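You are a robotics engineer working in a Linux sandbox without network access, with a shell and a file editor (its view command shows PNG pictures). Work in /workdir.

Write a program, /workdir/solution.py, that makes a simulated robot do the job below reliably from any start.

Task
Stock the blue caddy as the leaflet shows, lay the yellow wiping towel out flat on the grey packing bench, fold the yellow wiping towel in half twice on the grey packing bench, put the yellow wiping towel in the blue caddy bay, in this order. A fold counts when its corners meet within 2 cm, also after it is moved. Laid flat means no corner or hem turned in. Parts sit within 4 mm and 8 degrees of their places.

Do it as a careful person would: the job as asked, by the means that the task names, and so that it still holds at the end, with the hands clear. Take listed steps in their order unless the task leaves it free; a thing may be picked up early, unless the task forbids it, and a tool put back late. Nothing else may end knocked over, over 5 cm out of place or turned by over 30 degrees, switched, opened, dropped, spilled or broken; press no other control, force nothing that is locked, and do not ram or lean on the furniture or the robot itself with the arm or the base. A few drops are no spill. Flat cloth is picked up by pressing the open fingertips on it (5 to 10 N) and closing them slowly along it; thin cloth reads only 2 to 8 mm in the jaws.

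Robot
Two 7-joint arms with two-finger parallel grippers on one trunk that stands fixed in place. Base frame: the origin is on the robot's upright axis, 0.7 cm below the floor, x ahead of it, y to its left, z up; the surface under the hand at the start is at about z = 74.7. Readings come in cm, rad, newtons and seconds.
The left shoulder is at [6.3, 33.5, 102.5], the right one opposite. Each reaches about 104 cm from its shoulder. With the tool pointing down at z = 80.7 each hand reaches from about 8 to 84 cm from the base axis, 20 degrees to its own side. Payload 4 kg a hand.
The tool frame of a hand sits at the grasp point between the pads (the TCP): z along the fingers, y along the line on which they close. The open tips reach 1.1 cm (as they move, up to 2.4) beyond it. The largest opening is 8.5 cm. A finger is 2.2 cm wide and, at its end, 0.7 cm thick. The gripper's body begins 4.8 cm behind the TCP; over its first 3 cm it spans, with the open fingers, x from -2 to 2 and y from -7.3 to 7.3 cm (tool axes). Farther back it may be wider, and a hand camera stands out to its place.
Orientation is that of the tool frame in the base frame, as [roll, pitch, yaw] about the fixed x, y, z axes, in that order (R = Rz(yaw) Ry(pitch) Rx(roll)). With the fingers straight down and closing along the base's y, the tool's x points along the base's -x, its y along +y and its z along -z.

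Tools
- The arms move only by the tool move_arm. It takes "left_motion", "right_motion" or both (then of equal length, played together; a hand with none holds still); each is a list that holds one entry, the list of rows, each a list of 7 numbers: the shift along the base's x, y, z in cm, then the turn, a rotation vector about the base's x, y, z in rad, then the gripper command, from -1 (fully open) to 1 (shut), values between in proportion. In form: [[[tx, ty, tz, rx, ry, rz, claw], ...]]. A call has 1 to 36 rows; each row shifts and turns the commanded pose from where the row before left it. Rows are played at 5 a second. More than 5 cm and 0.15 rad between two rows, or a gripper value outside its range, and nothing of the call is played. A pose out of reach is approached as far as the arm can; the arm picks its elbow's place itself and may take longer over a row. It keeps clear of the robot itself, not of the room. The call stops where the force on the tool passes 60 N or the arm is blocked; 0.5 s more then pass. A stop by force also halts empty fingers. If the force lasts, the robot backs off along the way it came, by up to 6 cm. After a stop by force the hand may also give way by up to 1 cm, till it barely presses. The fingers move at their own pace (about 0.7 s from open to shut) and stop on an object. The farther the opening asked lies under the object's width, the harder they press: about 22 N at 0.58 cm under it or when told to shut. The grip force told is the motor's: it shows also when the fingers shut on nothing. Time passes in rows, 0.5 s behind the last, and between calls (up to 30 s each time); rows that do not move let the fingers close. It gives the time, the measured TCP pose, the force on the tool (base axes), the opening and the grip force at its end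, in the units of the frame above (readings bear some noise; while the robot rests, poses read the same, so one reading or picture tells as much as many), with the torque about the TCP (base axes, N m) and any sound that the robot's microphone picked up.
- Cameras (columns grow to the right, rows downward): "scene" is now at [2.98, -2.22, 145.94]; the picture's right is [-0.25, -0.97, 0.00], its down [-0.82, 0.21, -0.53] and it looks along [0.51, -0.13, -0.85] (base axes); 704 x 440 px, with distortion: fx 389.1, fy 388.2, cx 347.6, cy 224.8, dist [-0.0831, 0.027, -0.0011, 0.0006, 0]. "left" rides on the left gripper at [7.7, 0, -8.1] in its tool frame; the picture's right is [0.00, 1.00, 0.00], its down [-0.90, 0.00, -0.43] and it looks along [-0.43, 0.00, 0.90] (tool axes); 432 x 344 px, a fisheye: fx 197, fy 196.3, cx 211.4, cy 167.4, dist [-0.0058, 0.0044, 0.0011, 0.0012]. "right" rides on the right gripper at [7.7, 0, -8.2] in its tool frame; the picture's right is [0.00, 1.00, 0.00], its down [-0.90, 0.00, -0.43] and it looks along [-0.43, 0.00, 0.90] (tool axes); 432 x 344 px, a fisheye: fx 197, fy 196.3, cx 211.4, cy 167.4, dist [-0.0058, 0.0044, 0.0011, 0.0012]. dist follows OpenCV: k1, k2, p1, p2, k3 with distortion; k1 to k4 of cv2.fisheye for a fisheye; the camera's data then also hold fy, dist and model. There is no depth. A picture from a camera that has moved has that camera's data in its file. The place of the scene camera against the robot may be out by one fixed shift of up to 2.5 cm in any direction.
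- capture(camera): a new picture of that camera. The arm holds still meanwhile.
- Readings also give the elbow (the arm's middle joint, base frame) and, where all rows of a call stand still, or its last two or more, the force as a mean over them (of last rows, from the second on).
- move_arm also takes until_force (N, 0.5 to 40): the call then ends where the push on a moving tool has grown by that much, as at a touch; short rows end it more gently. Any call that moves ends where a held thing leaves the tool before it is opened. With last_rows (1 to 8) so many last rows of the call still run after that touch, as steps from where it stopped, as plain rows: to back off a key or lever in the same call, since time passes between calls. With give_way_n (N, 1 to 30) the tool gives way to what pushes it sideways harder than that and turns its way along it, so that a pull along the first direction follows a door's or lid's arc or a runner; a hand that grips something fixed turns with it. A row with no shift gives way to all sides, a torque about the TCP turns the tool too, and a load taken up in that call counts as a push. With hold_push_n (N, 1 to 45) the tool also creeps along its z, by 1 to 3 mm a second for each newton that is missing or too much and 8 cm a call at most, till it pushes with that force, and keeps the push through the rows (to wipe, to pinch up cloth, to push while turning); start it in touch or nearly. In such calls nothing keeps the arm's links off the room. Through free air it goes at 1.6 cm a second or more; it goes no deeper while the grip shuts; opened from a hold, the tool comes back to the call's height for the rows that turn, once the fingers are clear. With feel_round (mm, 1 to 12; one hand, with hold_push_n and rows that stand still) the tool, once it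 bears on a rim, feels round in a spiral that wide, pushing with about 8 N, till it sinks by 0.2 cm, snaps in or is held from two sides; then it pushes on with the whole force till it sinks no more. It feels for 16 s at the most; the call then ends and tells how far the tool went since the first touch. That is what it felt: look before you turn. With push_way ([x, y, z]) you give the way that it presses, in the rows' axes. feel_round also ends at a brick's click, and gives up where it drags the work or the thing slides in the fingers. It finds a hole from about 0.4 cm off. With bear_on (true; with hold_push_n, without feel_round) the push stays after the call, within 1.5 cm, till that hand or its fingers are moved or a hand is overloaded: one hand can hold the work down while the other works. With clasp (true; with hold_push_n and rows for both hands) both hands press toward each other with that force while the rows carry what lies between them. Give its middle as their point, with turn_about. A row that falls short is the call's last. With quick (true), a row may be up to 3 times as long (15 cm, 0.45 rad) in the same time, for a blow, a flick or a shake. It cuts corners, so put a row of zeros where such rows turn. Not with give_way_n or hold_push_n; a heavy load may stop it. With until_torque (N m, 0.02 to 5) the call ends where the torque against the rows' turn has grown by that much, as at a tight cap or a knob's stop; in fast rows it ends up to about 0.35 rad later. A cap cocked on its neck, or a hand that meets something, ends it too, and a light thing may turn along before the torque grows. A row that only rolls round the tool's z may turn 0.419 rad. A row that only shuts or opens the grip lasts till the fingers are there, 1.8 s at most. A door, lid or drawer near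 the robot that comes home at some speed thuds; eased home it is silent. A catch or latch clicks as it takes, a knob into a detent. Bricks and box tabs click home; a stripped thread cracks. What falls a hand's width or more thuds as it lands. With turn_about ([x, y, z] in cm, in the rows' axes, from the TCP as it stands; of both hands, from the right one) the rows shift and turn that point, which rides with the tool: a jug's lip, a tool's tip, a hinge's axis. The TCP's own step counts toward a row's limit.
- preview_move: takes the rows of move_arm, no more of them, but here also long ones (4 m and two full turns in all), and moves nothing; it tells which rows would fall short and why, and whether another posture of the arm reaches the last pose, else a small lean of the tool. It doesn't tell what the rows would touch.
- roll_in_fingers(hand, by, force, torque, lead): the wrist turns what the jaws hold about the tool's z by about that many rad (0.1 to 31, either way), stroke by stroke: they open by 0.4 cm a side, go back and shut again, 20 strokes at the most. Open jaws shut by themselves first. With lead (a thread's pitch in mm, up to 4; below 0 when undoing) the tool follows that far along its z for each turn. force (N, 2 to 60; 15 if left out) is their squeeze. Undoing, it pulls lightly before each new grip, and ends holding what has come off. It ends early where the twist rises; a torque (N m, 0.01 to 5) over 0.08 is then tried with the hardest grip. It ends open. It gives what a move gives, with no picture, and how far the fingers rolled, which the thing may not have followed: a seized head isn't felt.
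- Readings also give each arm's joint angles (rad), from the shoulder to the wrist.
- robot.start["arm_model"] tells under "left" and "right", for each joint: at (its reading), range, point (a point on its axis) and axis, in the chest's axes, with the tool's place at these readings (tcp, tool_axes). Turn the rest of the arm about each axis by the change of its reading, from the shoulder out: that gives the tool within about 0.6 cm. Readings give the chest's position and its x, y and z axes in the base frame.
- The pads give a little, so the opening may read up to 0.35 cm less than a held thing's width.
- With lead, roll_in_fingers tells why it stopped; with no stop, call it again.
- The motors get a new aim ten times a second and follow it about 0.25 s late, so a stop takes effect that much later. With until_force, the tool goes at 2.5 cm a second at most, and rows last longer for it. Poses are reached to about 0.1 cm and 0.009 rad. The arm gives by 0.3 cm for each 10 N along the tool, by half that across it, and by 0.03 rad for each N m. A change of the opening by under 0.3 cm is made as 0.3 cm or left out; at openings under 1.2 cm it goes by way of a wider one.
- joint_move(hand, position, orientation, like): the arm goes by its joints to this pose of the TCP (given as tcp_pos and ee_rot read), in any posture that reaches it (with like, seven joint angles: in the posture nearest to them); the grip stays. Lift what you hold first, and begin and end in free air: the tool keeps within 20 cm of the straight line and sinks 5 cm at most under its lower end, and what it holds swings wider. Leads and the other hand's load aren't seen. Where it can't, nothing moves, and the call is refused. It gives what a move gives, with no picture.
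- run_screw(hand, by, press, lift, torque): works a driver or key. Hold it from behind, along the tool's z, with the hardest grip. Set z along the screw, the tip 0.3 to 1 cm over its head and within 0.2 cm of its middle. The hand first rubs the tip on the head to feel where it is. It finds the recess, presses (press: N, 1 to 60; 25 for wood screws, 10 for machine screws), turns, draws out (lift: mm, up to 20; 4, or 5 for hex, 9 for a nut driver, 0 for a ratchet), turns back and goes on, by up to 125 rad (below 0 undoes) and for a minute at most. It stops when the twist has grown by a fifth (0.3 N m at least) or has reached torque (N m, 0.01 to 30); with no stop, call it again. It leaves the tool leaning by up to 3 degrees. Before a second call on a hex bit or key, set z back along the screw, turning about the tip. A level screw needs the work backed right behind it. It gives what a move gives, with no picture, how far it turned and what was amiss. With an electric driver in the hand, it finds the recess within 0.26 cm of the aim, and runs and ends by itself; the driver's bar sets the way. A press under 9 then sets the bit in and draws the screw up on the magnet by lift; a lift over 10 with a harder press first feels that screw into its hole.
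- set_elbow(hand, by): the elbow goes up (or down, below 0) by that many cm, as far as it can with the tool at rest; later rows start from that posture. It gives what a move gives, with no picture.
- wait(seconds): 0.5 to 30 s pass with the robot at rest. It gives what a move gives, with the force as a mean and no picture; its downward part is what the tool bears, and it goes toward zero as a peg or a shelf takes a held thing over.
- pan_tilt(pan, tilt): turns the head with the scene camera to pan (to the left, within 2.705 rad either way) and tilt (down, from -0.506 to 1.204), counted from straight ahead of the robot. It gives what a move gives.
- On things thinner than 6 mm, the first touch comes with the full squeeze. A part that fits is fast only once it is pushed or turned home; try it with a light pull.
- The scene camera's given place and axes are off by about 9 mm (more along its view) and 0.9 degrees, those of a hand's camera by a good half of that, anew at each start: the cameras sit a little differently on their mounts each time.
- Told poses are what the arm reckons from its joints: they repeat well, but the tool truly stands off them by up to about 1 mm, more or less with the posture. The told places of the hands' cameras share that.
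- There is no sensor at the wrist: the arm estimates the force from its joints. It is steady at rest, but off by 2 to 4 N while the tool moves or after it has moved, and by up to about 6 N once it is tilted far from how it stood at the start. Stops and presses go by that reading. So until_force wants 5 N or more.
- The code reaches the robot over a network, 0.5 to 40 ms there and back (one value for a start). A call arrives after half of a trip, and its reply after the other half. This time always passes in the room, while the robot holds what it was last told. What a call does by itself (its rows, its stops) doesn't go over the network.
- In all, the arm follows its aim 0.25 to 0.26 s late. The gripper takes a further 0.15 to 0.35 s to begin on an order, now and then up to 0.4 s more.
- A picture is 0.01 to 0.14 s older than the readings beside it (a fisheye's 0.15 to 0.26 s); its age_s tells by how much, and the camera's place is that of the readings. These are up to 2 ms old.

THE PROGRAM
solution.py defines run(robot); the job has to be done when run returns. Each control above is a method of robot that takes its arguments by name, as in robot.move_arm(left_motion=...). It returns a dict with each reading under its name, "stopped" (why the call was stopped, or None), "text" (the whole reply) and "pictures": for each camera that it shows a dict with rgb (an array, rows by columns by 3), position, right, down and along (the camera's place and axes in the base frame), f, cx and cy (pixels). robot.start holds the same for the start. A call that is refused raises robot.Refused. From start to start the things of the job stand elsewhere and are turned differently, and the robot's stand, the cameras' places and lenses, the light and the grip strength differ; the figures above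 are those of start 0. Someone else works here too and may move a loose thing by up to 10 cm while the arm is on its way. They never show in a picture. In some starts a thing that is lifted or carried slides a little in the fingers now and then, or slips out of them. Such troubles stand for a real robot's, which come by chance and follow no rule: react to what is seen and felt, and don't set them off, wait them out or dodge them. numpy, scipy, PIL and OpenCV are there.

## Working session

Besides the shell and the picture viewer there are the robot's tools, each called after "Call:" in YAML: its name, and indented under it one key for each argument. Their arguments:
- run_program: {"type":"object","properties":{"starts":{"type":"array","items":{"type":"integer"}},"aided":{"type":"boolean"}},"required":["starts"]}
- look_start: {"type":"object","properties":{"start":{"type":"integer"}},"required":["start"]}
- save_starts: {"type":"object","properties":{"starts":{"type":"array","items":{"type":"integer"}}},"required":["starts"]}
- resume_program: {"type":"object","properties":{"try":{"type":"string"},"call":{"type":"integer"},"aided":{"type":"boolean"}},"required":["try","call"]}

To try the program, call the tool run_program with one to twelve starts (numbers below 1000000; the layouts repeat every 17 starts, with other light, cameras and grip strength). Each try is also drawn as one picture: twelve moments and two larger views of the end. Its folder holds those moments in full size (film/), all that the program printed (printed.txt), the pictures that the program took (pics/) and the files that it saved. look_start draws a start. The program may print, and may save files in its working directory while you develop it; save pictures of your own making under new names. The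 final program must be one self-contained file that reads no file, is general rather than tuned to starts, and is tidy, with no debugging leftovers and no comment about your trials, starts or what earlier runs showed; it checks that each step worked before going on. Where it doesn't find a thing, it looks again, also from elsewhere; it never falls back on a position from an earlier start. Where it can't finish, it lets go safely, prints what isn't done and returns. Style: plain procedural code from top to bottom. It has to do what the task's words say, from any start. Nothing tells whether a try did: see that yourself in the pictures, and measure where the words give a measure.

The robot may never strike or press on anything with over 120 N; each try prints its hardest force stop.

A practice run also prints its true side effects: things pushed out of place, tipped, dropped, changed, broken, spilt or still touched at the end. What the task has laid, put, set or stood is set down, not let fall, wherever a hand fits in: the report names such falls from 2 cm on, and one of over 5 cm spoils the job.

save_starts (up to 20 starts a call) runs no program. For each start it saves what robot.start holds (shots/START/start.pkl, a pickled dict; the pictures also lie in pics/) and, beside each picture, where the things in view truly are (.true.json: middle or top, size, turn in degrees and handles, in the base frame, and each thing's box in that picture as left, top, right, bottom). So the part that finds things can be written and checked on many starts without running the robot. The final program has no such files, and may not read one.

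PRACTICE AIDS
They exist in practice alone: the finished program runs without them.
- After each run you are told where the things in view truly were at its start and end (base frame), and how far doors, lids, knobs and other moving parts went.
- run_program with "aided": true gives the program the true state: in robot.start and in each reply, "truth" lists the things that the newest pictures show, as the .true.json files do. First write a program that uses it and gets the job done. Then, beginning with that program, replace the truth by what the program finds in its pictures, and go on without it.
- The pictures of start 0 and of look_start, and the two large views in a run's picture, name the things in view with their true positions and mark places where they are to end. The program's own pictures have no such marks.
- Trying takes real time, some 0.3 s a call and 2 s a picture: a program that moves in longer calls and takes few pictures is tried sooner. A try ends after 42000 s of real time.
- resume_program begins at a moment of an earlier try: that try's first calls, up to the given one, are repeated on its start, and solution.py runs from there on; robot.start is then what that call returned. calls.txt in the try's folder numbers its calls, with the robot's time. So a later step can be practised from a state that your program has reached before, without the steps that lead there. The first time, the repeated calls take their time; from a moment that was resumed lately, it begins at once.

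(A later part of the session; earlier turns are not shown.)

```bash
cd /workdir && ls && wc -l src/*.py && cat mk.sh && cat src/p6_stock.py
```

```text
build.py
dev
mk.sh
pics
runs
shots
solution.py
src
start0
t.py
t2.py
tab.py
v
   163 src/p1_head.py
   324 src/p2_arm.py
   186 src/p3_cam.py
   257 src/p4_room.py
   298 src/p5_items.py
   384 src/p6_stock.py
   156 src/p7_towel.py
   249 src/p8a_handle.py
   165 src/p8b_lay.py
   170 src/p8c_fold.py
    45 src/p9_run.py
  2397 total
#!/bin/bash
# ./mk.sh [dev script]  : dev build with harness;  ./mk.sh final : the final program
cd /workdir
if [ "$1" = final ]; then cat src/p*.py > solution.py; else python3 - "$1" <<'P'
import glob,sys
s=''.join(open(f).read() for f in sorted(glob.glob('src/p*.py')))+(open(sys.argv[1]).read() if sys.argv[1] else '')
s+=open('dev/harness.py').read().replace("exec(open('/workdir/dev/traces.py').read())",open('dev/traces.py').read())
open('solution.py','w').write(s)
P
fi
python3 -c "import ast;ast.parse(open('/workdir/solution.py').read())"
# -------------------------------------------------- planning a part's carry
# A place is a part's foot and axis.  A hold is the same in tool axes, and the
# part's width between the jaws.

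# For each part: the height above its foot that the fingertips keep clear of, and its width above that.
GRIPS = {
    "hydrometer": (10.6, 3.6), "water bottle": (8.0, 4.8), "grease tub": (3.6, 4.4), "soda bottle": (6.0, 3.9),
    "minus adapter": (3.2, 1.7), "plus adapter": (3.2, 1.7), "fuse tube": (4.2, 2.6), "brush": (5.6, 2.7),
}
CAP_GRIPS = {"water bottle": (11.7, 2.4), "soda bottle": (9.7, 2.4)}
GRIP_GAP, RELEASE_GAP, ARRIVAL = 1.6, 1.0, 5.0
MAP_CORNER, MAP_CELL = np.array([-28.0, -22.0, 0.0]), 0.5


def stands(place):
    return place[1][2] > 0.95


def side_hold(name, lean, aside=0.0, height=None, by_cap=False):
    """A hold by the sides, at a height or else near the top."""
    lowest, width = CAP_GRIPS[name] if by_cap else GRIPS[name]
    (z, r, _, _), R = part_shape(name), tool_down(0, lean)
    if height is None:
        height = lowest + PAD * (abs(R[0, 2]) + abs(R[2, 2]))
    else:
        width = 2 * np.interp(height + vec(-1.5, 0, 1.5), z[1:-1], r[1:-1]).max()
    return vec(0, 0, tip_reach(width) - PAD) - vec(aside, 0, height) @ R, UP @ R, width


def possible_holds(name):
    """Holds on a part, each with a small penalty.  One that has fallen over may be taken anywhere, also by its ends."""
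    height = part_height(name)
    if stands(S["parts"][name]):
        holds = [(0.004 * abs(lean - 8) + 2 * by_cap, side_hold(name, lean, by_cap=by_cap))
                 for lean, by_cap in itertools.product(range(-48, 73, 8), {False, name in CAP_GRIPS})]
    else:
        holds = [(0.4 * abs(aside) + 0.1 * (at == PAD), side_hold(name, lean, aside, at)) for lean, aside, at in
                 itertools.product(range(-180, 180, 10), (0.0, 0.4, -0.4, 0.8, -0.8), (None, height / 2, PAD))]
        holds += [(0.3 - 0.2 * depth, (vec(0, -sign * height / 2, tip_reach(height) - depth), vec(0, sign, 0), height))
                  for sign, depth in itertools.product((1, -1), (0.2, 0.6, 1.1)) if height + GRIP_GAP < WIDEST]
    return [(penalty, hold) for penalty, hold in holds
            if part_distance(hand_cloud(hold[2] + GRIP_GAP), name, *hold[:2]).min() > 0.3]


def holding_pose(hold, place, like, lift=0.0):
    """The tool pose, turned much like an orientation, at which a held part is at or above a place."""
    R = shortest_turn(like @ hold[1], place[1]) @ like
    return place[0] - R @ hold[0] + lift * UP, R


def roomy_poses(name, hold, place, gap):
    """Poses from above in which the hand, opened by gap, has room round a part, each with a merit up to 1."""
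    outer, inner = shortest_turn(UP, place[1]), shortest_turn(hold[1], UP)
    ways = [outer @ yawed(heading(place[1]) + spin) @ inner for spin in np.arange(24) * np.pi / 12]
    poses = [holding_pose(hold, place, R) for R in ways if R[2, 2] < -0.25 and abs(R[2, 1]) < 0.4]
    cloud = hand_cloud(hold[2] + gap)
    room = room_distance(np.reshape([p + cloud @ R.T for p, R in poses], (-1, len(cloud), 3)), name)
    merits = np.min(room / np.clip(1.0 - 0.15 * cloud[:, 2], 0.7, 2.0), 1)
    return [(min(merit, 1.0) - 0.5 * abs(R[2, 1]), (p, R)) for merit, (p, R) in zip(merits, poses) if merit > 0.3]


def skylines(name):
    """Two maps of the bench: the heights that clear everything but a part narrowly, and well.

    The crumpled towel is taken to be anywhere on the caddy's right.
    """
    space = MAP_CORNER + grid(*[np.arange(0, size, MAP_CELL) for size in (74, 58, CLEAR_HEIGHT)])
    ground = np.where(space[..., 1] < S["caddy"][1] - CADDY_HALF[1] - 2, 7.0, CADDY_FLOOR)
    near = np.minimum(room_distance(space, name), space[..., 2] - ground) < vec(0.6, 1.3)[:, None, None, None]
    return np.max(space[..., 2] * near, -1) + MAP_CELL / 2 + 99 * near[..., -1]


def carry_path(name, hold, grip, release, maps):
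    """Tool poses from above the grip to above the release, on a low way round what stands between; or None."""
    z, r = part_shape(name)[:2]
    skin = np.vstack([np.c_[np.interp(h, z[1:-1], r[1:-1]) * circle(8), [h] * 8] for h in np.linspace(-0.7, z[-1], 7)])
    cloud = np.vstack([hold[0] + skin @ shortest_turn(UP, hold[1]).T, hand_cloud(hold[2])])
    first, last = [(p * [1, 1, 0], R) for p, R in (grip, release)]
    best, detours = (np.inf, None), [0 * UP] + [(8, 16)[k % 2] * flat_way(22.5 * k) for k in range(16)]
    for out, back in itertools.product(detours, repeat=2):
        corners = first, (first[0] + out, first[1]), (last[0] + back, last[1]), last
        way = [first] + [step for a, b in zip(corners, corners[1:]) if a[1] is not b[1] or length(a[0] - b[0]) > 0
                         for step in between(a, b, 1.8)]
        points, inner = np.array([p + cloud @ R.T for p, R in way]), np.zeros((len(way), 1), int)
        inner[2:-2] = 1
        cells = np.clip(np.rint((points - MAP_CORNER)[..., :2] / MAP_CELL).astype(int), 0, np.add(maps.shape[1:], -1))
        needed = np.max(maps[inner, cells[..., 0], cells[..., 1]] - points[..., 2], 1)
        heights = maximum_filter1d(np.r_[grip[0][2] + 2, needed[1:-1], release[0][2] + ARRIVAL], 3)
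        part = points[:, :len(skin)]
        by_edge = (part[..., 0].min(1) < S["front"] + 3) | (part[..., 1].max(1) > S["wall"] - 5)
        risk = np.sum((heights + part[..., 2].min(1)) ** 2 + 15 + 150 * by_edge)
        if risk < best[0] and heights.max() < 40:
            best = risk, [(p + height * UP, R) for (p, R), height in zip(way, heights)]
    return best[1]


def above(p, R):
    return vec(p[0], p[1], CLEAR_HEIGHT), R


def plan_transfer(name, ends):
    """How to take a part, which may be held already, to the first of some places that will do.

    Returns the hold, that place, and the tool poses from above the grip to above the release.
    """
    held, maps = S["hold"] is not None, skylines(name)
    starts = [(0.0, S["hold"], [(1.0, pose("left"))])] if held else [
        (penalty, hold, roomy_poses(name, hold, S["parts"][name], GRIP_GAP)) for penalty, hold in possible_holds(name)]
    for end in ends:
        choices, chances = [], {}
        for penalty, hold, grips in starts:
            releases = roomy_poses(name, hold, end, RELEASE_GAP) if grips else []
            for (a, grip), (b, release) in itertools.product(grips, releases):
                turning = 0.06 * angle_between(grip[1], release[1]) + 0.03 * angle_between(grip[1], tool_down(150))
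                choices.append((penalty + turning - min(a, b) - 0.4 * (a + b), hold, grip, release))
        for _, hold, grip, release in sorted(choices, key=lambda choice: choice[0]):
            keys = [(k, *R.round(2).flat) for k, (_, R) in enumerate((grip, release))]
            for key, stop in zip(keys, (grip, release)):
                if held and stop is grip:
                    chances.setdefault(key, 30)
                elif key not in chances and chances.get(keys[0], 1) > 0:
                    chances[key] = 3 if best_posture("left", [above(*stop), stop])[1] > 1 else 0
            if all(chances.get(key, 0) > 0 for key in keys):
                carry = carry_path(name, hold, grip, release, maps) or []
                poses = [above(*grip), grip] + carry + [release, above(*release)]
                if carry and (path_ease("left", joint_angles("left"), poses[2:]) > 0 if held
                              else best_posture("left", poses)[1] > 0.5):
                    return hold, end, poses
                chances.update({key: chances[key] - 1 for key in keys})
    raise NoWay(f"the {name} cannot be reached or has no room round it")


def free_places(name):
    """Places with room for a part, in the caddy's bay and on the bench behind it: first standing, then lying."""
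    spots = on_caddy([(-4, -2, CADDY_FLOOR), (-8, -2, CADDY_FLOOR), (-4, 3, CADDY_FLOOR), (26, -6, 0)])
    spots = spots[room_distance(spots + 7 * UP, name) > 6]
    axis, radius = yawed(S["caddy"][2]) @ vec(0, -1, 0), part_shape(name)[1].max()
    return ([(spot, UP) for spot in spots]
            + [(spot + radius * UP - (part_height(name) / 2 + 3) * axis, axis) for spot in spots[:2]])


# ------------------------------------------------------- stocking the caddy

def settle(p, R):
    """Go to a pose that is near, exactly."""
    for _ in range(3):
        glide({"left": [(p, R)]}, step=1.5, rest=1)
        if length(pose("left")[0] - p) < 0.06:
            break


def slid_pose(name, views, tilts):
    """The foot and axis with which the held part matches the views best, if it slid along the pads."""
    (p, R), (foot, axis, _) = pose("left"), S["hold"]
    foot, axis, grip_height = p + R @ foot, R @ axis, (PAD * UP - foot) @ axis
    slides = grid(np.arange(-0.8, 0.85, 0.1), np.arange(-2.0, 1.05, 0.1), tilts).reshape(-1, 3)
    across = np.cross(R[:, 1], axis)
    axes = np.cos(slides[:, 2:]) * axis + np.sin(slides[:, 2:]) * across
    feet = foot + slides[:, :1] * across + (slides[:, 1:2] + grip_height) * axis - grip_height * axes
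    edge, colour, _ = pose_scores(name, feet, axes, views)
    best = np.argmax(edge * (colour + 1) / (1 + 0.15 * length(slides * [4, 1, 8])))
    return feet[best], axes[best]


def check_hold(name, tilts=(0.0,)):
    """Look whether the held part has slid in the fingers and the caddy has moved; returns whether either has.

    Tilts can only be told against a plain ground, as the rim of a hole looks like a part's foot.
    """
    views, caddy_was, (p, R) = [look("left"), look("scene")], S["caddy"], pose("left")
    S["parts"][name] = foot, axis = slid_pose(name, views, tilts)
    slid = length((foot - p - R @ S["hold"][0]) * [1, 1, 0.5]) > 0.25
    if slid:
        S["hold"] = (foot - p) @ R, axis @ R, S["hold"][2]
    refit_caddy(views[:1]) or refit_caddy(views)
    del S["parts"][name]
    return slid or length(S["caddy"] - caddy_was) > 0.5


def check_neighbours(name, views):
    """Make sure that a part and the loose ones round it have not been moved; each of those is doubted only once."""
    for other, (foot, _) in S["parts"].items():
        if other == name or other not in S["stocked"] + S["doubted"] and length(foot - S["parts"][name][0]) < 16:
            if is_gone(other, views):
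                S["doubted"].append(other)
                raise Trouble(f"the {other} is not where it was")


def descend(name, goal):
    if glide({"left": [goal]}, step=0.5, rest=1, until_force=10):
        raise Trouble(f"the hand met something on its way to the {name}")


def pick_up(name, hold, poses):
    """Grip a part after two fresh looks at it, and note how it lies in the fingers."""
    width, R = hold[2], poses[1][1]
    travel("left", poses)
    views = [look("left")]
    check_neighbours(name, views)
    clear = part_height(name) - GRIPS[name][0] + 1.0 if stands(S["parts"][name]) else 5.0
    hover = holding_pose(hold, S["parts"][name], R, clear)
    if room_distance(hover[0] + hand_cloud(WIDEST) @ R.T, name).min() < 0.8:
        set_jaws(["left"], width + GRIP_GAP)
    descend(name, hover)
    views.append(look("left"))
    foot, axis, score, _ = refind(name, views)
    if score < FOUND / 2 or is_gone(name, views[1:]) or length(foot - S["parts"][name][0]) > 1.0:
        raise Trouble(f"the {name} is not where it was")
    S["parts"][name] = place = foot, (UP if axis[2] > 0.999 else axis)
    glide({"left": [(*holding_pose(hold, place, R, clear), width + GRIP_GAP)]}, rest=2)
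    descend(name, holding_pose(hold, place, R))
    settle(*holding_pose(hold, place, R))
    set_jaws(["left"], width + 0.5, 0.0)
    if abs(opening("left") - width) > 0.6:
        raise Trouble(f"the fingers did not get the {name}")
    (p, R), along_jaws = pose("left"), [False, True, False]
    S["hold"] = (np.where(along_jaws, hold[0], (place[0] - p) @ R), unit(np.where(along_jaws, hold[1], place[1] @ R)),
                 width)
    del S["parts"][name]
    shift_hand("left", 2 * UP, step=0.7)


def insert(name, R):
    """Lower the held part into its hole, feeling for the hole if the part lands on its rim."""
    hover, tries = INSERT_TOP - CADDY_FLOOR + 0.7, 0
    offsets = [radius * yawed(heading(R[:, 1]) + np.pi / 2 + 2 * np.pi * k / count)[:, 0]
               for radius, count in ((0.0, 1), (0.18, 6), (0.36, 8)) for k in range(count)]
    for count in range(len(offsets)):
        place = seat(name) + offsets[tries], UP
        settle(*holding_pose(S["hold"], place, R, hover))
        p, R = holding_pose(S["hold"], place, R)
        glide({"left": [(p - 0.8 * UP, R)]}, step=0.25, until_force=6)
        if pose("left")[0][2] < p[2] + 0.9:
            return
        shift_hand("left", UP * max(p[2] + hover - pose("left")[0][2], 0.7))
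        tries = 0 if count % 3 == 0 and check_hold(name) else tries + 1
    raise Trouble(f"the {name} does not go into its hole")


def let_go():
    """Open the left hand just enough, take it up and open it fully."""
    S["hold"] = None
    with contextlib.suppress(Trouble):
        set_jaws(["left"], min(opening("left") + RELEASE_GAP, WIDEST))
    with contextlib.suppress(Trouble):
        shift_hand("left", 3 * UP, step=1.0)
    with contextlib.suppress(Trouble):
        rise("left")
    set_jaws(["left"], WIDEST)


def transfer(name, ends):
    """Take a part to the first of some places that the hand can bring it to."""
    hold, end, poses = plan_transfer(name, ends)
    (p, R), into_hole = poses[-2], over_insert(end[0])
    if S["hold"] is None:
        pick_up(name, hold, poses)
    glide({"left": poses[2:-2]}, step=2.0, rest=1)
    lift = pose("left")[0][2] - p[2]
    if into_hole and lift > ARRIVAL + 1:
        check_hold(name)
        end = seat(name), UP
    if lift > ARRIVAL + 1:
        glide({"left": [holding_pose(S["hold"], end, R, height) for height in (lift, ARRIVAL)]}, step=2.0, rest=1)
    if into_hole:
        check_hold(name)
        insert(name, R)
        end = seat(name), UP
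    else:
        if stands(end):
            check_hold(name, np.arange(-0.36, 0.37, 0.04))
        glide({"left": [holding_pose(S["hold"], end, R, height) for height in (ARRIVAL, 2.0)]}, step=2.0)
        glide({"left": [holding_pose(S["hold"], end, R, -1.0)]}, step=0.25, until_force=6)
    S["parts"][name] = end
    let_go()


def is_seated(name):
    """Whether a fresh look shows a part at the bottom of its hole."""
    if length(S["parts"][name][0] - seat(name)) > 1.0:
        return False
    views = [look("left"), look("scene")]
    refit_caddy(views)
    foot, axis, score, _ = fit_part(name, seat(name), UP, views, shift=vec(0.1, 0.1, 0.5), tilt=0.02)
    return score > GONE and abs(foot[2] - CADDY_FLOOR) < 0.6 and axis[2] > 0.99


def free_left_hand(name):
    """After trouble: set whatever is still held down in a free place, or else where it is, and take the hand up."""
    with contextlib.suppress(Trouble):
        if S["hold"] is not None and opening("left") > EMPTY:
            transfer(name, free_places(name))
    with contextlib.suppress(Trouble):
        if S["hold"] is not None and opening("left") > EMPTY:
            shift_hand("left", -UP * pose("left")[0][2], step=0.4, until_force=6)
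    let_go()


def stock_part(name):
    """Bring a part into its hole.  One that lies, or cannot be gripped as needed, is first stood in a free place."""
    dead_ends = 0
    for _ in range(10):
        try:
            if name not in S["parts"]:
                raise NoWay(f"the {name} is not to be seen")
            if not is_seated(name):
                transfer(name, [(seat(name), UP)] * int(stands(S["parts"][name])) + free_places(name))
                if not is_seated(name):
                    if name in S["fallen"] and stands(S["parts"][name]):
                        survey()
                    continue
            S["stocked"].append(name)
            return
        except Trouble as trouble:
            print(f"{name}: {trouble}; looking again")
            if isinstance(trouble, Slip):
                S["fallen"].add(name)
            free_left_hand(name)
            dead_ends += isinstance(trouble, NoWay)
            if dead_ends == 3:
                raise
            survey([name])
    raise Trouble(f"the {name} could not be brought into its hole")


def fetch(name):
    """Stand a part in the bay with the right hand, which takes it by its top with the arm stretched out."""
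    place = S["parts"][name]
    way = unit(place[0] + part_height(name) * UP - shoulder("right"))
    lean = -np.degrees(np.arccos(-way[2]))
    hold, R = side_hold(name, lean, by_cap=name in CAP_GRIPS), tool_down(np.degrees(heading(way)) + 180, lean)
    spots = on_caddy([(-2, 6, CADDY_FLOOR), (-7, -5, CADDY_FLOOR), (-12, 6, CADDY_FLOOR)])
    end = spots[np.argmax(room_distance(spots + 7 * UP, name).clip(max=4))], UP
    p, width = holding_pose(hold, place, R)[0], hold[2] + GRIP_GAP
    way_in = [(p - 9 * way + 9 * UP, R), (p - 9 * way, R), (p - 4 * way, R), (p, R)]
    way_out = carry_path(name, hold, (p, R), holding_pose(hold, end, R, -2.0), skylines(name))
    if not way_out or min(room_distance(at + hand_cloud(width) @ R.T, name).min() for at, _ in way_in) < 0.5:
        raise NoWay(f"the {name} has no room round it")
    make_way()
    travel("right", way_in[:2])
    check_neighbours(name, [look("right")])
    glide({"right": [(*step, width) for step in way_in[1:3]]}, step=2.0, rest=1)
    check_neighbours(name, [look("right")])
    with contextlib.suppress(Trouble):
        glide({"right": [(p, R)]}, step=0.5, rest=2, tries=0)
    if length(pose("right")[0] - p) > PAD - 0.1:
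        raise NoWay(f"the {name} is out of reach")
    set_jaws(["right"], 0.0, 0.0)
    short = pose("right")[0] - p
    for step, poses in ((0.7, way_out[:1]), (2.0, way_out[1:] + [holding_pose(hold, end, R, 2.0)])):
        glide({"right": [(at + short, R) for at, _ in poses]}, step, rest=1)
        if opening("right") < EMPTY:
            raise Slip("the fingers are empty")
    S["parts"][name] = end


def free_right_hand():
    """Set down what the right hand holds, where it is, and take the hand away."""
    if S["jaws"]["right"] == 0 and opening("right") > EMPTY:
        shift_hand("right", -UP * pose("right")[0][2], step=0.25, until_force=6)
    with contextlib.suppress(Trouble):
        set_jaws(["right"], min(opening("right") + GRIP_GAP, WIDEST))
    rise("right")
    set_jaws(["right"], WIDEST)
    park("right")


def fetch_far_parts():
    """Bring parts that are too far for the left hand nearer, before stocked ones are in the right arm's way."""
    for _ in range(5):
        far = [name for name, place in S["parts"].items()
               if stands(place) and length(place[0] - shoulder("left")) > FARTHEST]
        if not far:
            return
        name = min(far, key=lambda name: length(S["parts"][name][0] - shoulder("right")))
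        try:
            fetch(name)
            free_right_hand()
        except Trouble as trouble:
            print(f"{name}: {trouble}; looking again")
            free_right_hand()
            survey([name])
```

```bash
cd /workdir && cat src/p1_head.py src/p2_arm.py src/p9_run.py
```

```text
"""Stock the call-out caddy, then lay out, fold and stow the yellow towel.

Lengths are in cm, angles in rad unless a name says degrees.  All planning is
done in the bench frame, which is measured anew at every start: its origin is
on the bench top under the caddy's middle, x runs from the bay to the holes,
y to the left and z up.
"""
import contextlib
import itertools
import re

import cv2
import numpy as np
from scipy.ndimage import maximum_filter1d
from scipy.spatial.transform import Rotation

HANDS = ("left", "right")
UP = np.array([0.0, 0.0, 1.0])
WIDEST, EMPTY = 8.5, 1.1
NOMINAL_BENCH_HEIGHT = 74.2

# The caddy in its own axes: half size, heights, and where the insert begins.
CADDY_HALF = (16.5, 11.1)
CADDY_FLOOR, INSERT_TOP, CADDY_RIM, INSERT_FRONT, BAY_MIDDLE = 0.5, 3.13, 3.6, 5.17, -5.6
STAND_HALF, STAND_TOP = (15.5, 7.2), 1.9

# The leaflet's steps in order: each part and its hole (x, y, radius seen from above).
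HOLES = {
    "hydrometer": (13.15, 2.19, 1.08),
    "water bottle": (13.15, 7.55, 2.47),
    "grease tub": (13.15, -7.9, 2.3),
    "soda bottle": (13.15, -2.7, 2.1),
    "minus adapter": (7.56, 2.6, 1.58),
    "plus adapter": (7.56, 7.6, 1.14),
    "fuse tube": (7.56, -7.9, 1.39),
    "brush": (7.56, -2.7, 1.6),
}

# All parts are round: (height, radius, colour of the face that ends there), from the foot up.
PROFILES = {
    "hydrometer": [(0, 0.98, "white"), (4.6, 0.98, "white"), (5.8, 0.97, "green"), (7.0, 0.97, "yellow"),
                   (8.2, 0.98, "red"), (10.1, 1.0, "white"), (10.1, 1.12, "red"), (11.9, 1.81, "red"),
                   (13.75, 1.39, "red"), (14.4, 0, "red")],
    "water bottle": [(0, 2.38, "white"), (10.25, 2.42, "white"), (11.8, 1.16, "white"), (13.42, 1.17, "blue"),
                     (13.42, 0, "blue")],
    "grease tub": [(0, 2.06, "green"), (5.33, 2.21, "green"), (5.33, 0, "green")],
    "soda bottle": [(0, 1.92, "yellow"), (8.1, 1.97, "yellow"), (9.83, 1.13, "yellow"), (11.4, 1.16, "black"),
                    (11.4, 0, "black")],
    "minus adapter": [(0, 1.0, "black"), (2.97, 1.06, "black"), (2.97, 0.88, "black"), (4.75, 0.8, "brass"),
                      (4.75, 0, "brass")],
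    "plus adapter": [(0, 1.0, "red"), (2.97, 1.07, "red"), (2.97, 0.88, "red"), (4.77, 0.81, "brass"),
                     (4.77, 0, "brass")],
    "fuse tube": [(0, 1.16, "orange"), (6.64, 1.31, "orange"), (6.64, 0, "orange")],
    "brush": [(0, 1.44, "steel"), (3.9, 1.48, "steel"), (4.2, 1.38, "steel"), (8.0, 1.32, "steel"),
              (8.6, 1.02, "steel"), (8.6, 0, "steel")],
}

# Colours as the shares of red and green (each with its spread) and a range of
# brightness, where the room's grey has the brightness 1.
COLOURS = {
    "red": (0.59, 0.09, 0.22, 0.04, 0.25, 3.0),
    "orange": (0.56, 0.055, 0.305, 0.022, 0.3, 3.0),
    "brass": (0.495, 0.045, 0.37, 0.02, 0.3, 3.0),
    "yellow": (0.475, 0.05, 0.4, 0.025, 0.4, 3.0),
    "towel": (0.52, 0.085, 0.385, 0.035, 0.12, 3.0),
    "green": (0.27, 0.06, 0.47, 0.06, 0.2, 3.0),
    "blue": (0.19, 0.055, 0.3, 0.04, 0.3, 3.0),
    "wood": (0.42, 0.035, 0.338, 0.02, 0.4, 3.0),
    "black": (0.34, 0.08, 0.333, 0.05, 0.0, 0.4),
    "white": (0.333, 0.035, 0.333, 0.025, 0.7, 3.0),
    "steel": (0.337, 0.07, 0.333, 0.03, 0.35, 3.0),
    "insert": (0.33, 0.03, 0.333, 0.02, 0.3, 0.8),
}

# What has been measured so far; filled in by run().
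S = {}


class Trouble(Exception):
    """A step did not work out."""


class Slip(Trouble):
    """The fingers lost what they held."""


class NoWay(Trouble):
    """No way was found to do a step, so it was not begun."""


# ---------------------------------------------------------------- geometry

def vec(*values):
    return np.array(values, float)


def length(v):
    return np.sqrt(np.sum(np.square(v), -1))


def unit(v):
    v = np.asarray(v)
    return v / (length(v)[..., None] + 1e-9)


def turn(rotation_vector):
    return cv2.Rodrigues(np.asarray(rotation_vector, float))[0]


def turn_of(matrix):
    return Rotation.from_matrix(matrix).as_rotvec()


def shortest_turn(start, end):
    """The turn that takes one unit vector to another."""
    return turn(unit(np.cross(start, end) + [0, 1e-5, 0]) * np.arccos(np.clip(start @ end, -1, 1)))


def angle_between(first, second):
    """The angle of the turn from one orientation to another."""
    return np.arccos(np.clip((np.sum(first * second) - 1) / 2, -1, 1))


def yawed(angle):
    return turn(UP * angle)


def flat_way(degrees):
    return yawed(np.radians(degrees))[:, 0]


def wrapped(angle):
    return (angle + np.pi) % (2 * np.pi) - np.pi


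def heading(v):
    return np.arctan2(v[1], v[0])


def tool_down(yaw_degrees, lean_degrees=0.0):
    """Tool orientation with level jaws.  At yaw 0 the camera is on the -x side;
    a positive lean tips the wrist toward the camera's side."""
    lean = turn([0.0, -np.radians(lean_degrees), 0.0])
    return yawed(np.radians(yaw_degrees)) @ lean @ np.diag([-1.0, 1.0, -1.0])


def circle(count):
    angles = np.arange(count) * 2 * np.pi / count
    return np.c_[np.cos(angles), np.sin(angles)]


def grid(*axes):
    return np.stack(np.meshgrid(*axes, indexing="ij"), -1).astype(float)


def to_base(p):
    return S["origin"] + p @ S["axes"].T


def to_bench(p):
    return (np.asarray(p, float) - S["origin"]) @ S["axes"]


# -------------------------------------------------------------------- arms

FINGER_BLOCKS = 9
ARM_RADIUS, AMPLE_ROOM = 6.5, 3.0
TALLEST, CLEAR_HEIGHT = 15.0, 21.0
SWIVELS = (0.0, 0.4, -0.4, 0.8, -0.8, 1.2, -1.2)
CHEST_FRONT, MAST, MAST_ROOM = 11.0, (-12.0, 0.0), 16.0
WRIST_LENGTH, WRIST_REACH, FARTHEST, PAD = 31.0, 71.0, 97.0, 1.1

# The hand as balls (x, y, z in tool axes, radius), for keeping the arms apart.
HAND_BALLS = np.array([(0, 2.3, -0.5, 1.8), (0, -2.3, -0.5, 1.8), (0, 4, -5, 2.4), (0, -4, -5, 2.4), (0, 4, -8.5, 2.8),
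                       (0, -4, -8.5, 2.8), (0, 0, -8, 3), (0, 0, -13, 4.2), (0, 0, -19, 4.4), (0, 0, -25, 5),
                       (8.4, 0, -10, 2.8), (6, 2.5, -16, 3.3), (6, -2.5, -16, 3.3), (-4.4, 0, -11, 2.3)])


def prism(half_width, outline, middle=0.0):
    """Corners of a block with the given (y, z) outline, in tool axes."""
    return np.array([(middle + s * half_width, y, z) for s in (-1, 1) for y, z in outline])


def oblong(half_width, low, high):
    return [(-half_width, low), (half_width, low), (half_width, high), (-half_width, high)]


def tip_reach(width):
    """How far the fingertips reach beyond the TCP at an opening."""
    return np.sqrt(5.715 ** 2 - (width / 2 - 0.6) ** 2) - 3.3


def hand_blocks(width):
    """The hand as convex blocks; the first FINGER_BLOCKS show in its own camera."""
    w, tip = width / 2, tip_reach(width)
    knuckle = (6.3 + 0.28 * w - 0.025 * w * w, -6.6 - 0.72 * w)
    blocks = []
    for s in (-1, 1):
        for half_width, outline in (
                (1.1, [(w, tip), (w + 0.75, tip), (w + 1.3, tip - 1.2), (w + 1.3, tip - 4.5), (w, tip - 4.5)]),
                (1.4, [(w + 0.3, tip - 4.1), (w + 3.1, tip - 4.7), (w + 3.2, tip - 5.8), (w + 0.3, tip - 5.6)]),
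                (1.5, [(w + 1.9, tip - 5.2), (w + 3.2, tip - 4.9), knuckle, (3.6, -9.0)]),
                (2.0, [(w + 0.1, tip - 4.4), (w + 1.4, tip - 4.6), (2.2, -8.2), (0.5, -7.8)])):
            blocks.append(prism(half_width, [(s * y, z) for y, z in outline]))
    blocks.append(prism(1.9, [(-2.2, -5.2), (2.2, -5.2), (4.2, -8.6), (3.8, -11.0), (-3.8, -11.0), (-4.2, -8.6)]))
    blocks.append(prism(1.7, oblong(1.6, -12.0, -8.2), 8.4))
    blocks.append(prism(1.8, oblong(1.2, -13.2, -10.8), 5.3))
    blocks.append(prism(1.3, oblong(1.8, -12.8, -8.8), -4.4))
    blocks.append(prism(2.5, oblong(4.8, -18.0, -14.2), 6.0))
    for radius, low, high in ((3.9, -16.0, -10.6), (4.2, -26.0, -16.0), (6.0, -36.0, -26.0)):
        blocks.append(np.array([(radius * x, radius * y, z) for z in (low, high) for x, y in circle(10)]))
    return blocks


def hand_cloud(width):
    """Points all over the hand, in tool axes."""
    key = round(2 * width)
    if key not in S["clouds"]:
        blocks = hand_blocks(key / 2)
        t = np.linspace(0, 1, 7)[:, None, None, None]
        points = np.vstack(blocks + [(t * b[:, None] + (1 - t) * b[None]).reshape(-1, 3) for b in blocks])
        cell = np.select([points[:, 2] > -2.5, points[:, 2] > -14], [0.7, 1.3], 2.6)[:, None]
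        kept = np.unique(np.c_[np.floor(points / cell), cell], axis=0, return_index=True)[1]
        S["clouds"][key] = points[kept]
    return S["clouds"][key]


def pose(hand):
    reading = S["reading"]
    R = Rotation.from_euler("xyz", reading[hand + "_ee_rot"]).as_matrix()
    return to_bench(reading[hand + "_tcp_pos"]), S["axes"].T @ R


def opening(hand):
    return S["reading"][hand + "_grip_width"]


def joint_angles(hand):
    return np.array(S["reading"][hand + "_joint angles"], float)


def shoulder(hand):
    return arm_frames(hand, joint_angles(hand))[2][1]


def tip_pose(hand, point, R):
    """The tool pose with the shut fingertips' lowest edge at a point, tipped toward the shoulder if it is too far."""
    root = shoulder(hand)
    about = unit(np.cross(UP, root - point))
    for angle in np.arange(0, 1.5, 0.04):
        tilted = turn(about * angle) @ R
        p = point - tip_reach(0.0) * tilted[:, 2] + PAD * abs(tilted[2, 0]) * UP
        if length(p - WRIST_LENGTH * tilted[:, 2] - root) < WRIST_REACH:
            break
    return p, tilted


def arm_frames(hand, q):
    """The TCP's pose and the joints' places and axes at the joint angles q."""
    model = S["arms"][hand]
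    R, t, joints, axes = S["axes"].T, to_bench(S["reading"]["chest position"]), [], []
    for point, axis, angle in zip(model["point"], model["axis"], q - model["at"]):
        joints.append(R @ point + t)
        axes.append(R @ axis)
        step = turn(axis * angle)
        R, t = R @ step, t + R @ (point - step @ point)
    return R @ model["tcp"] + t, R @ model["tool_axes"].T, np.array(joints), np.array(axes)


def solve_arm(hand, q, p, R, free=(0, 1, 2, 3, 4, 5, 6)):
    """Joint angles near q for a pose, or None."""
    q, free = np.array(q, float), list(free)
    for _ in range(25):
        at, axes_now, joints, axes = arm_frames(hand, q)
        error = np.r_[(p - at) / 40, cv2.Rodrigues(R @ axes_now.T)[0][:, 0]]
        if length(error) < 0.002:
            return q
        slopes = np.vstack([np.cross(axes, at - joints).T / 40, axes.T])[:, free]
        step = slopes.T @ np.linalg.solve(slopes @ slopes.T + 0.002 * np.eye(6), error)
        q[free] += step / max(1, np.abs(step).max() / 0.5)
    return None


def posture(hand, p, R, swivel):
    """Elbow-up joint angles for a pose, with the third joint at swivel, or None."""
    model = S["arms"][hand]
    wrist = to_base(p - WRIST_LENGTH * R[:, 2]) - model["point"][1]
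    q = vec(heading(wrist) * np.sign(model["axis"][0, 2]), 0.5, 0, 1.5, 0, 1.1, 0)
    _, axes_now, _, axes = arm_frames(hand, q)
    q[6] = heading(R[:, 0] @ axes_now) * np.sign(axes[6] @ axes_now[:, 2])
    for angle in (0.0, swivel):
        q[2] = angle
        q = solve_arm(hand, q, p, R, (0, 1, 3, 4, 5, 6))
        if q is None:
            return None
    return wrapped(q)


def wall_room(q, joints):
    """The room of elbow and forearm by the wall; an elbow that is swung toward it tends to go on that way."""
    return S["wall"] - ARM_RADIUS - max(joints[4, 1], joints[3, 1] + 15 * max(-q[2] - 0.2, 0))


def arm_ease(hand, q):
    """The arm's room in cm: from the wall, the bench, the chest and (scaled) from its joints' ends."""
    if q is None:
        return -np.inf
    joints = arm_frames(hand, q)[2]
    low, high = S["arms"][hand]["range"].T
    return min(wall_room(q, joints), joints[3:5, 2].min() - TALLEST - ARM_RADIUS,
               to_base(joints[5])[0] - CHEST_FRONT - ARM_RADIUS, length(to_base(joints[3])[:2] - MAST) - MAST_ROOM,
               25 * np.minimum(q - low, high - q).min() - 1, 15 * (q[3] - 0.4), 20 * (abs(q[5]) - 0.15))


def arm_balls(hand, q):
    """Hand and arm as balls (x, y, z, radius)."""
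    p, R, joints, _ = arm_frames(hand, q)
    return np.r_[np.c_[p + HAND_BALLS[:, :3] @ R.T, HAND_BALLS[:, 3]],
                 np.c_[np.linspace(joints[[1, 3]], joints[[3, 5]], 7).reshape(-1, 3), [ARM_RADIUS] * 14]]


def other_arm(hand):
    other = HANDS[hand == "left"]
    return arm_balls(other, joint_angles(other))


def ball_room(first, second):
    """The least gap between two sets of balls, or between two series of such sets."""
    first, second = np.asarray(first)[..., :, None, :], np.asarray(second)[..., None, :, :]
    return np.min(length(first[..., :3] - second[..., :3]) - first[..., 3] - second[..., 3])


def between(start, end, step=4.0, turn_step=0.13):
    """Evenly spaced poses on the straight way from one pose to another."""
    shift, rotation = end[0] - start[0], turn_of(end[1] @ start[1].T)
    count = int(max(length(shift) / step, length(rotation) / turn_step)) + 1
    return [(start[0] + shift * k / count, turn(rotation * k / count) @ start[1]) for k in range(1, count + 1)]


def path_ease(hand, q, poses, balls=None):
    """The least room that the arm has, also from some balls, on straight ways through the poses, beginning at q."""
    least = arm_ease(hand, q)
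    for start, end in zip(poses, poses[1:]):
        for p, R in between(start, end, 6.0, 0.25):
            if least < 0:
                return least
            q = solve_arm(hand, q, p, R)
            least = min(least, arm_ease(hand, q))
            if balls is not None and q is not None:
                least = min(least, ball_room(arm_balls(hand, q), balls))
    return least


def best_posture(hand, poses):
    """Joint angles at the first pose from which the arm can go through all, and its room."""
    best = None, -np.inf
    for swivel in SWIVELS:
        q = posture(hand, *poses[0][:2], swivel)
        best = max(best, (q, path_ease(hand, q, poses)), key=lambda option: option[1])
        if best[1] > AMPLE_ROOM + 1:
            break
    return best


def command(name, **arguments):
    robot = S["robot"]
    try:
        S["reading"] = getattr(robot, name)(**arguments)
    except robot.Refused as refusal:
        raise NoWay(f"{name} was refused: {refusal}") from None
    return S["reading"]["stopped"]


def raise_elbows():
    """Bring the elbows up, where they are least in the way, while the hands stay put."""
    for hand in HANDS:
        if abs(joint_angles(hand)[2]) > 0.3 and arm_ease(hand, posture(hand, *pose(hand), 0.0)) > 0:
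            with contextlib.suppress(NoWay):
                command("set_elbow", hand=hand, by=25)


def play(steps, tries, **options):
    """Play poses (position, orientation, opening) as rows; returns whether the move ended at a touch."""
    rows = {hand: [] for hand in steps}
    for hand, poses in steps.items():
        for start, (p, R, width) in zip([pose(hand)] + poses, poses):
            change = np.ravel([p - start[0], turn_of(R @ start[1].T)] @ S["axes"].T)
            rows[hand].append(np.r_[change, 1 - 2 * width / WIDEST].round(6).tolist())
    for first in range(0, len(rows[hand]), 36):
        stopped = command("move_arm", **{h + "_motion": [rows[h][first:first + 36]] for h in steps}, **options)
        if stopped and "as much as was asked" in stopped:
            return True
        if stopped and "left the tool" not in stopped:
            raise Trouble(f"a move was stopped: {stopped}")
        if stopped and (S["hold"] is not None or set(steps) & set(S["pinched"])):
            raise Slip("the fingers lost their hold")
        ended = re.search(r"(?:stopped in|out of reach).*?row (\d+)", S["reading"]["text"])
        if ended and not tries:
            raise Trouble("a pose was out of reach")
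        if ended:
            raise_elbows()
            return glide({h: steps[h][first + int(ended[1]) - 1:] for h in steps}, 4.5, tries=tries - 1, **options)
    if S["hold"] is not None and opening("left") < EMPTY:
        raise Slip("the fingers are empty")
    if any(length(pose(hand)[0] - steps[hand][-1][0]) > 1.5 for hand in steps):
        raise Trouble("a hand fell short")
    q = joint_angles("left")
    if q[2] < -0.5 and wall_room(q, arm_frames("left", q)[2]) < AMPLE_ROOM + 1:
        raise_elbows()
    return False


def glide(paths, step=4.0, rest=0, tries=2, **options):
    """Move hands on straight lines through waypoints (position, orientation[, opening]).

    With until_force, returns whether the move ended at a touch.
    """
    at, steps = {hand: pose(hand) for hand in paths}, {hand: [] for hand in paths}
    for waypoints in zip(*paths.values()):
        count = max(len(between(at[hand], goal, step)) for hand, goal in zip(paths, waypoints))
        shares = np.cumsum(np.r_[0.3, 0.7, np.ones(count - 2), 0.7, 0.3] if count > 2 else np.ones(count)) / count
        for hand, goal in zip(paths, waypoints):
            (p, R), at[hand] = at[hand], goal[:2]
            S["jaws"][hand] = width = goal[2] if len(goal) > 2 else S["jaws"][hand]
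            steps[hand] += [(p + k * (goal[0] - p), turn(k * turn_of(goal[1] @ R.T)) @ R, width) for k in shares]
    return play({hand: poses + poses[-1:] * rest for hand, poses in steps.items()}, tries, **options)


def shift_hand(hand, by, step=4.0, **options):
    p, R = pose(hand)
    return glide({hand: [(p + by, R)]}, step, **options)


def set_jaws(hands, *widths):
    glide({hand: [(*pose(hand), width) for width in widths] for hand in hands}, rest=1)


def hand_room(poses, width=WIDEST):
    """The least distance between the hand and its surroundings over some poses."""
    return min(room_distance(p + hand_cloud(width) @ R.T).min() for p, R in poses)


def swing_room(hand, start, end):
    """The least room that hand and arm have on an even move of all joints."""
    way = np.linspace(start, end, int(np.abs(end - start).max() / 0.12) + 3)[1:-1]
    return min(hand_room([arm_frames(hand, q)[:2] for q in way], opening(hand)),
               min(S["wall"] - ARM_RADIUS - arm_frames(hand, q)[2][3, 1] for q in way))


def swing(hand, q, p, R):
    angles = Rotation.from_matrix(S["axes"] @ R).as_euler("xyz")
    stopped = command("joint_move", hand=hand, position=to_base(p).tolist(), orientation=angles.tolist(),
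                      like=q.tolist())
    if stopped:
        raise Trouble(f"a move was stopped: {stopped}")


def travel(hand, poses, twist=np.inf):
    """Take an empty hand through free air to the first pose, in a posture that suits all of them.

    The present posture is kept if it serves and its third joint is within twist of the best one's.
    """
    here, goal = pose(hand), poses[0][:2]
    q, ease = best_posture(hand, poses)
    if ease < 0:
        raise Trouble(f"the {hand} hand cannot reach {np.round(goal[0])}")
    needed = min(hand_room([here, goal], opening(hand)) - 0.3, 1.5)
    if (abs(joint_angles(hand)[2] - q[2]) < twist
            and path_ease(hand, joint_angles(hand), [here] + poses) >= min(ease, AMPLE_ROOM) - 0.5
            and path_ease(hand, joint_angles(hand), [here, goal], other_arm(hand)) > 0
            and hand_room(between(here, goal), opening(hand)) > needed):
        glide({hand: [goal]}, rest=1)
        return
    if swing_room(hand, joint_angles(hand), q) >= min(needed, ease):
        with contextlib.suppress(NoWay):
            swing(hand, q, *goal)
            return
    detour = tip_pose(hand, vec(-4, 0 if hand == "left" else -35, 30), tool_down(150))
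    swing(hand, best_posture(hand, [detour])[0], *detour)
    swing(hand, q, *goal)


def rise(hand, height=CLEAR_HEIGHT):
    if pose(hand)[0][2] < height - 0.5:
        shift_hand(hand, UP * (height - pose(hand)[0][2]))


# ------------------------------------------------------------------ the job

def begin(robot):
    S.clear()
    S.update(robot=robot, reading=robot.start, origin=vec(0, 0, NOMINAL_BENCH_HEIGHT), axes=np.eye(3),
             mount={camera: np.zeros(6) for camera in HANDS + ("scene",)}, jaws={hand: WIDEST for hand in HANDS},
             caddy=np.zeros(3), stand=None, parts={}, stocked=[], doubted=[], fallen=set(), hold=None, clouds={},
             wall=999.0, front=-999.0, back=999.0, heaps=[], laundry=np.zeros((0, 3)), pinched={},
             arms={hand: {key: np.array(value, float) for key, value in robot.start["arm_model"][hand].items()}
                   for hand in HANDS})


def find_bearings():
    """Fix the bench frame and the cameras' mounts; this is begun anew if the caddy is moved meanwhile."""
    find_caddy()
    S["wall"] = CADDY_HALF[1] + 2 * STAND_HALF[1] + 5  # till it is measured: just beyond the stand
    for _ in range(3):
        with contextlib.suppress(Trouble):
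            park("right")
            if measure_frame():
                park("left")
                if aim_head():
                    return
        rise("left")
        raise_elbows()
    raise Trouble("the caddy cannot be measured")


def run(robot):
    begin(robot)
    try:
        find_bearings()
        survey()
        fetch_far_parts()
        for name in HOLES:
            stock_part(name)
        choose_site()
        do_towel()
        print("The caddy is stocked, and the towel lies folded in its bay.")
    except Trouble as trouble:
        undone = [f"stocking the {name}" for name in HOLES if name not in S["stocked"]]
        print(f"Stopped, as {trouble}.  Not done: {', '.join(undone + ['folding and stowing the towel'])}.")
    with contextlib.suppress(Trouble):
        if S["stand"] is not None:
            put_down_towel()
```

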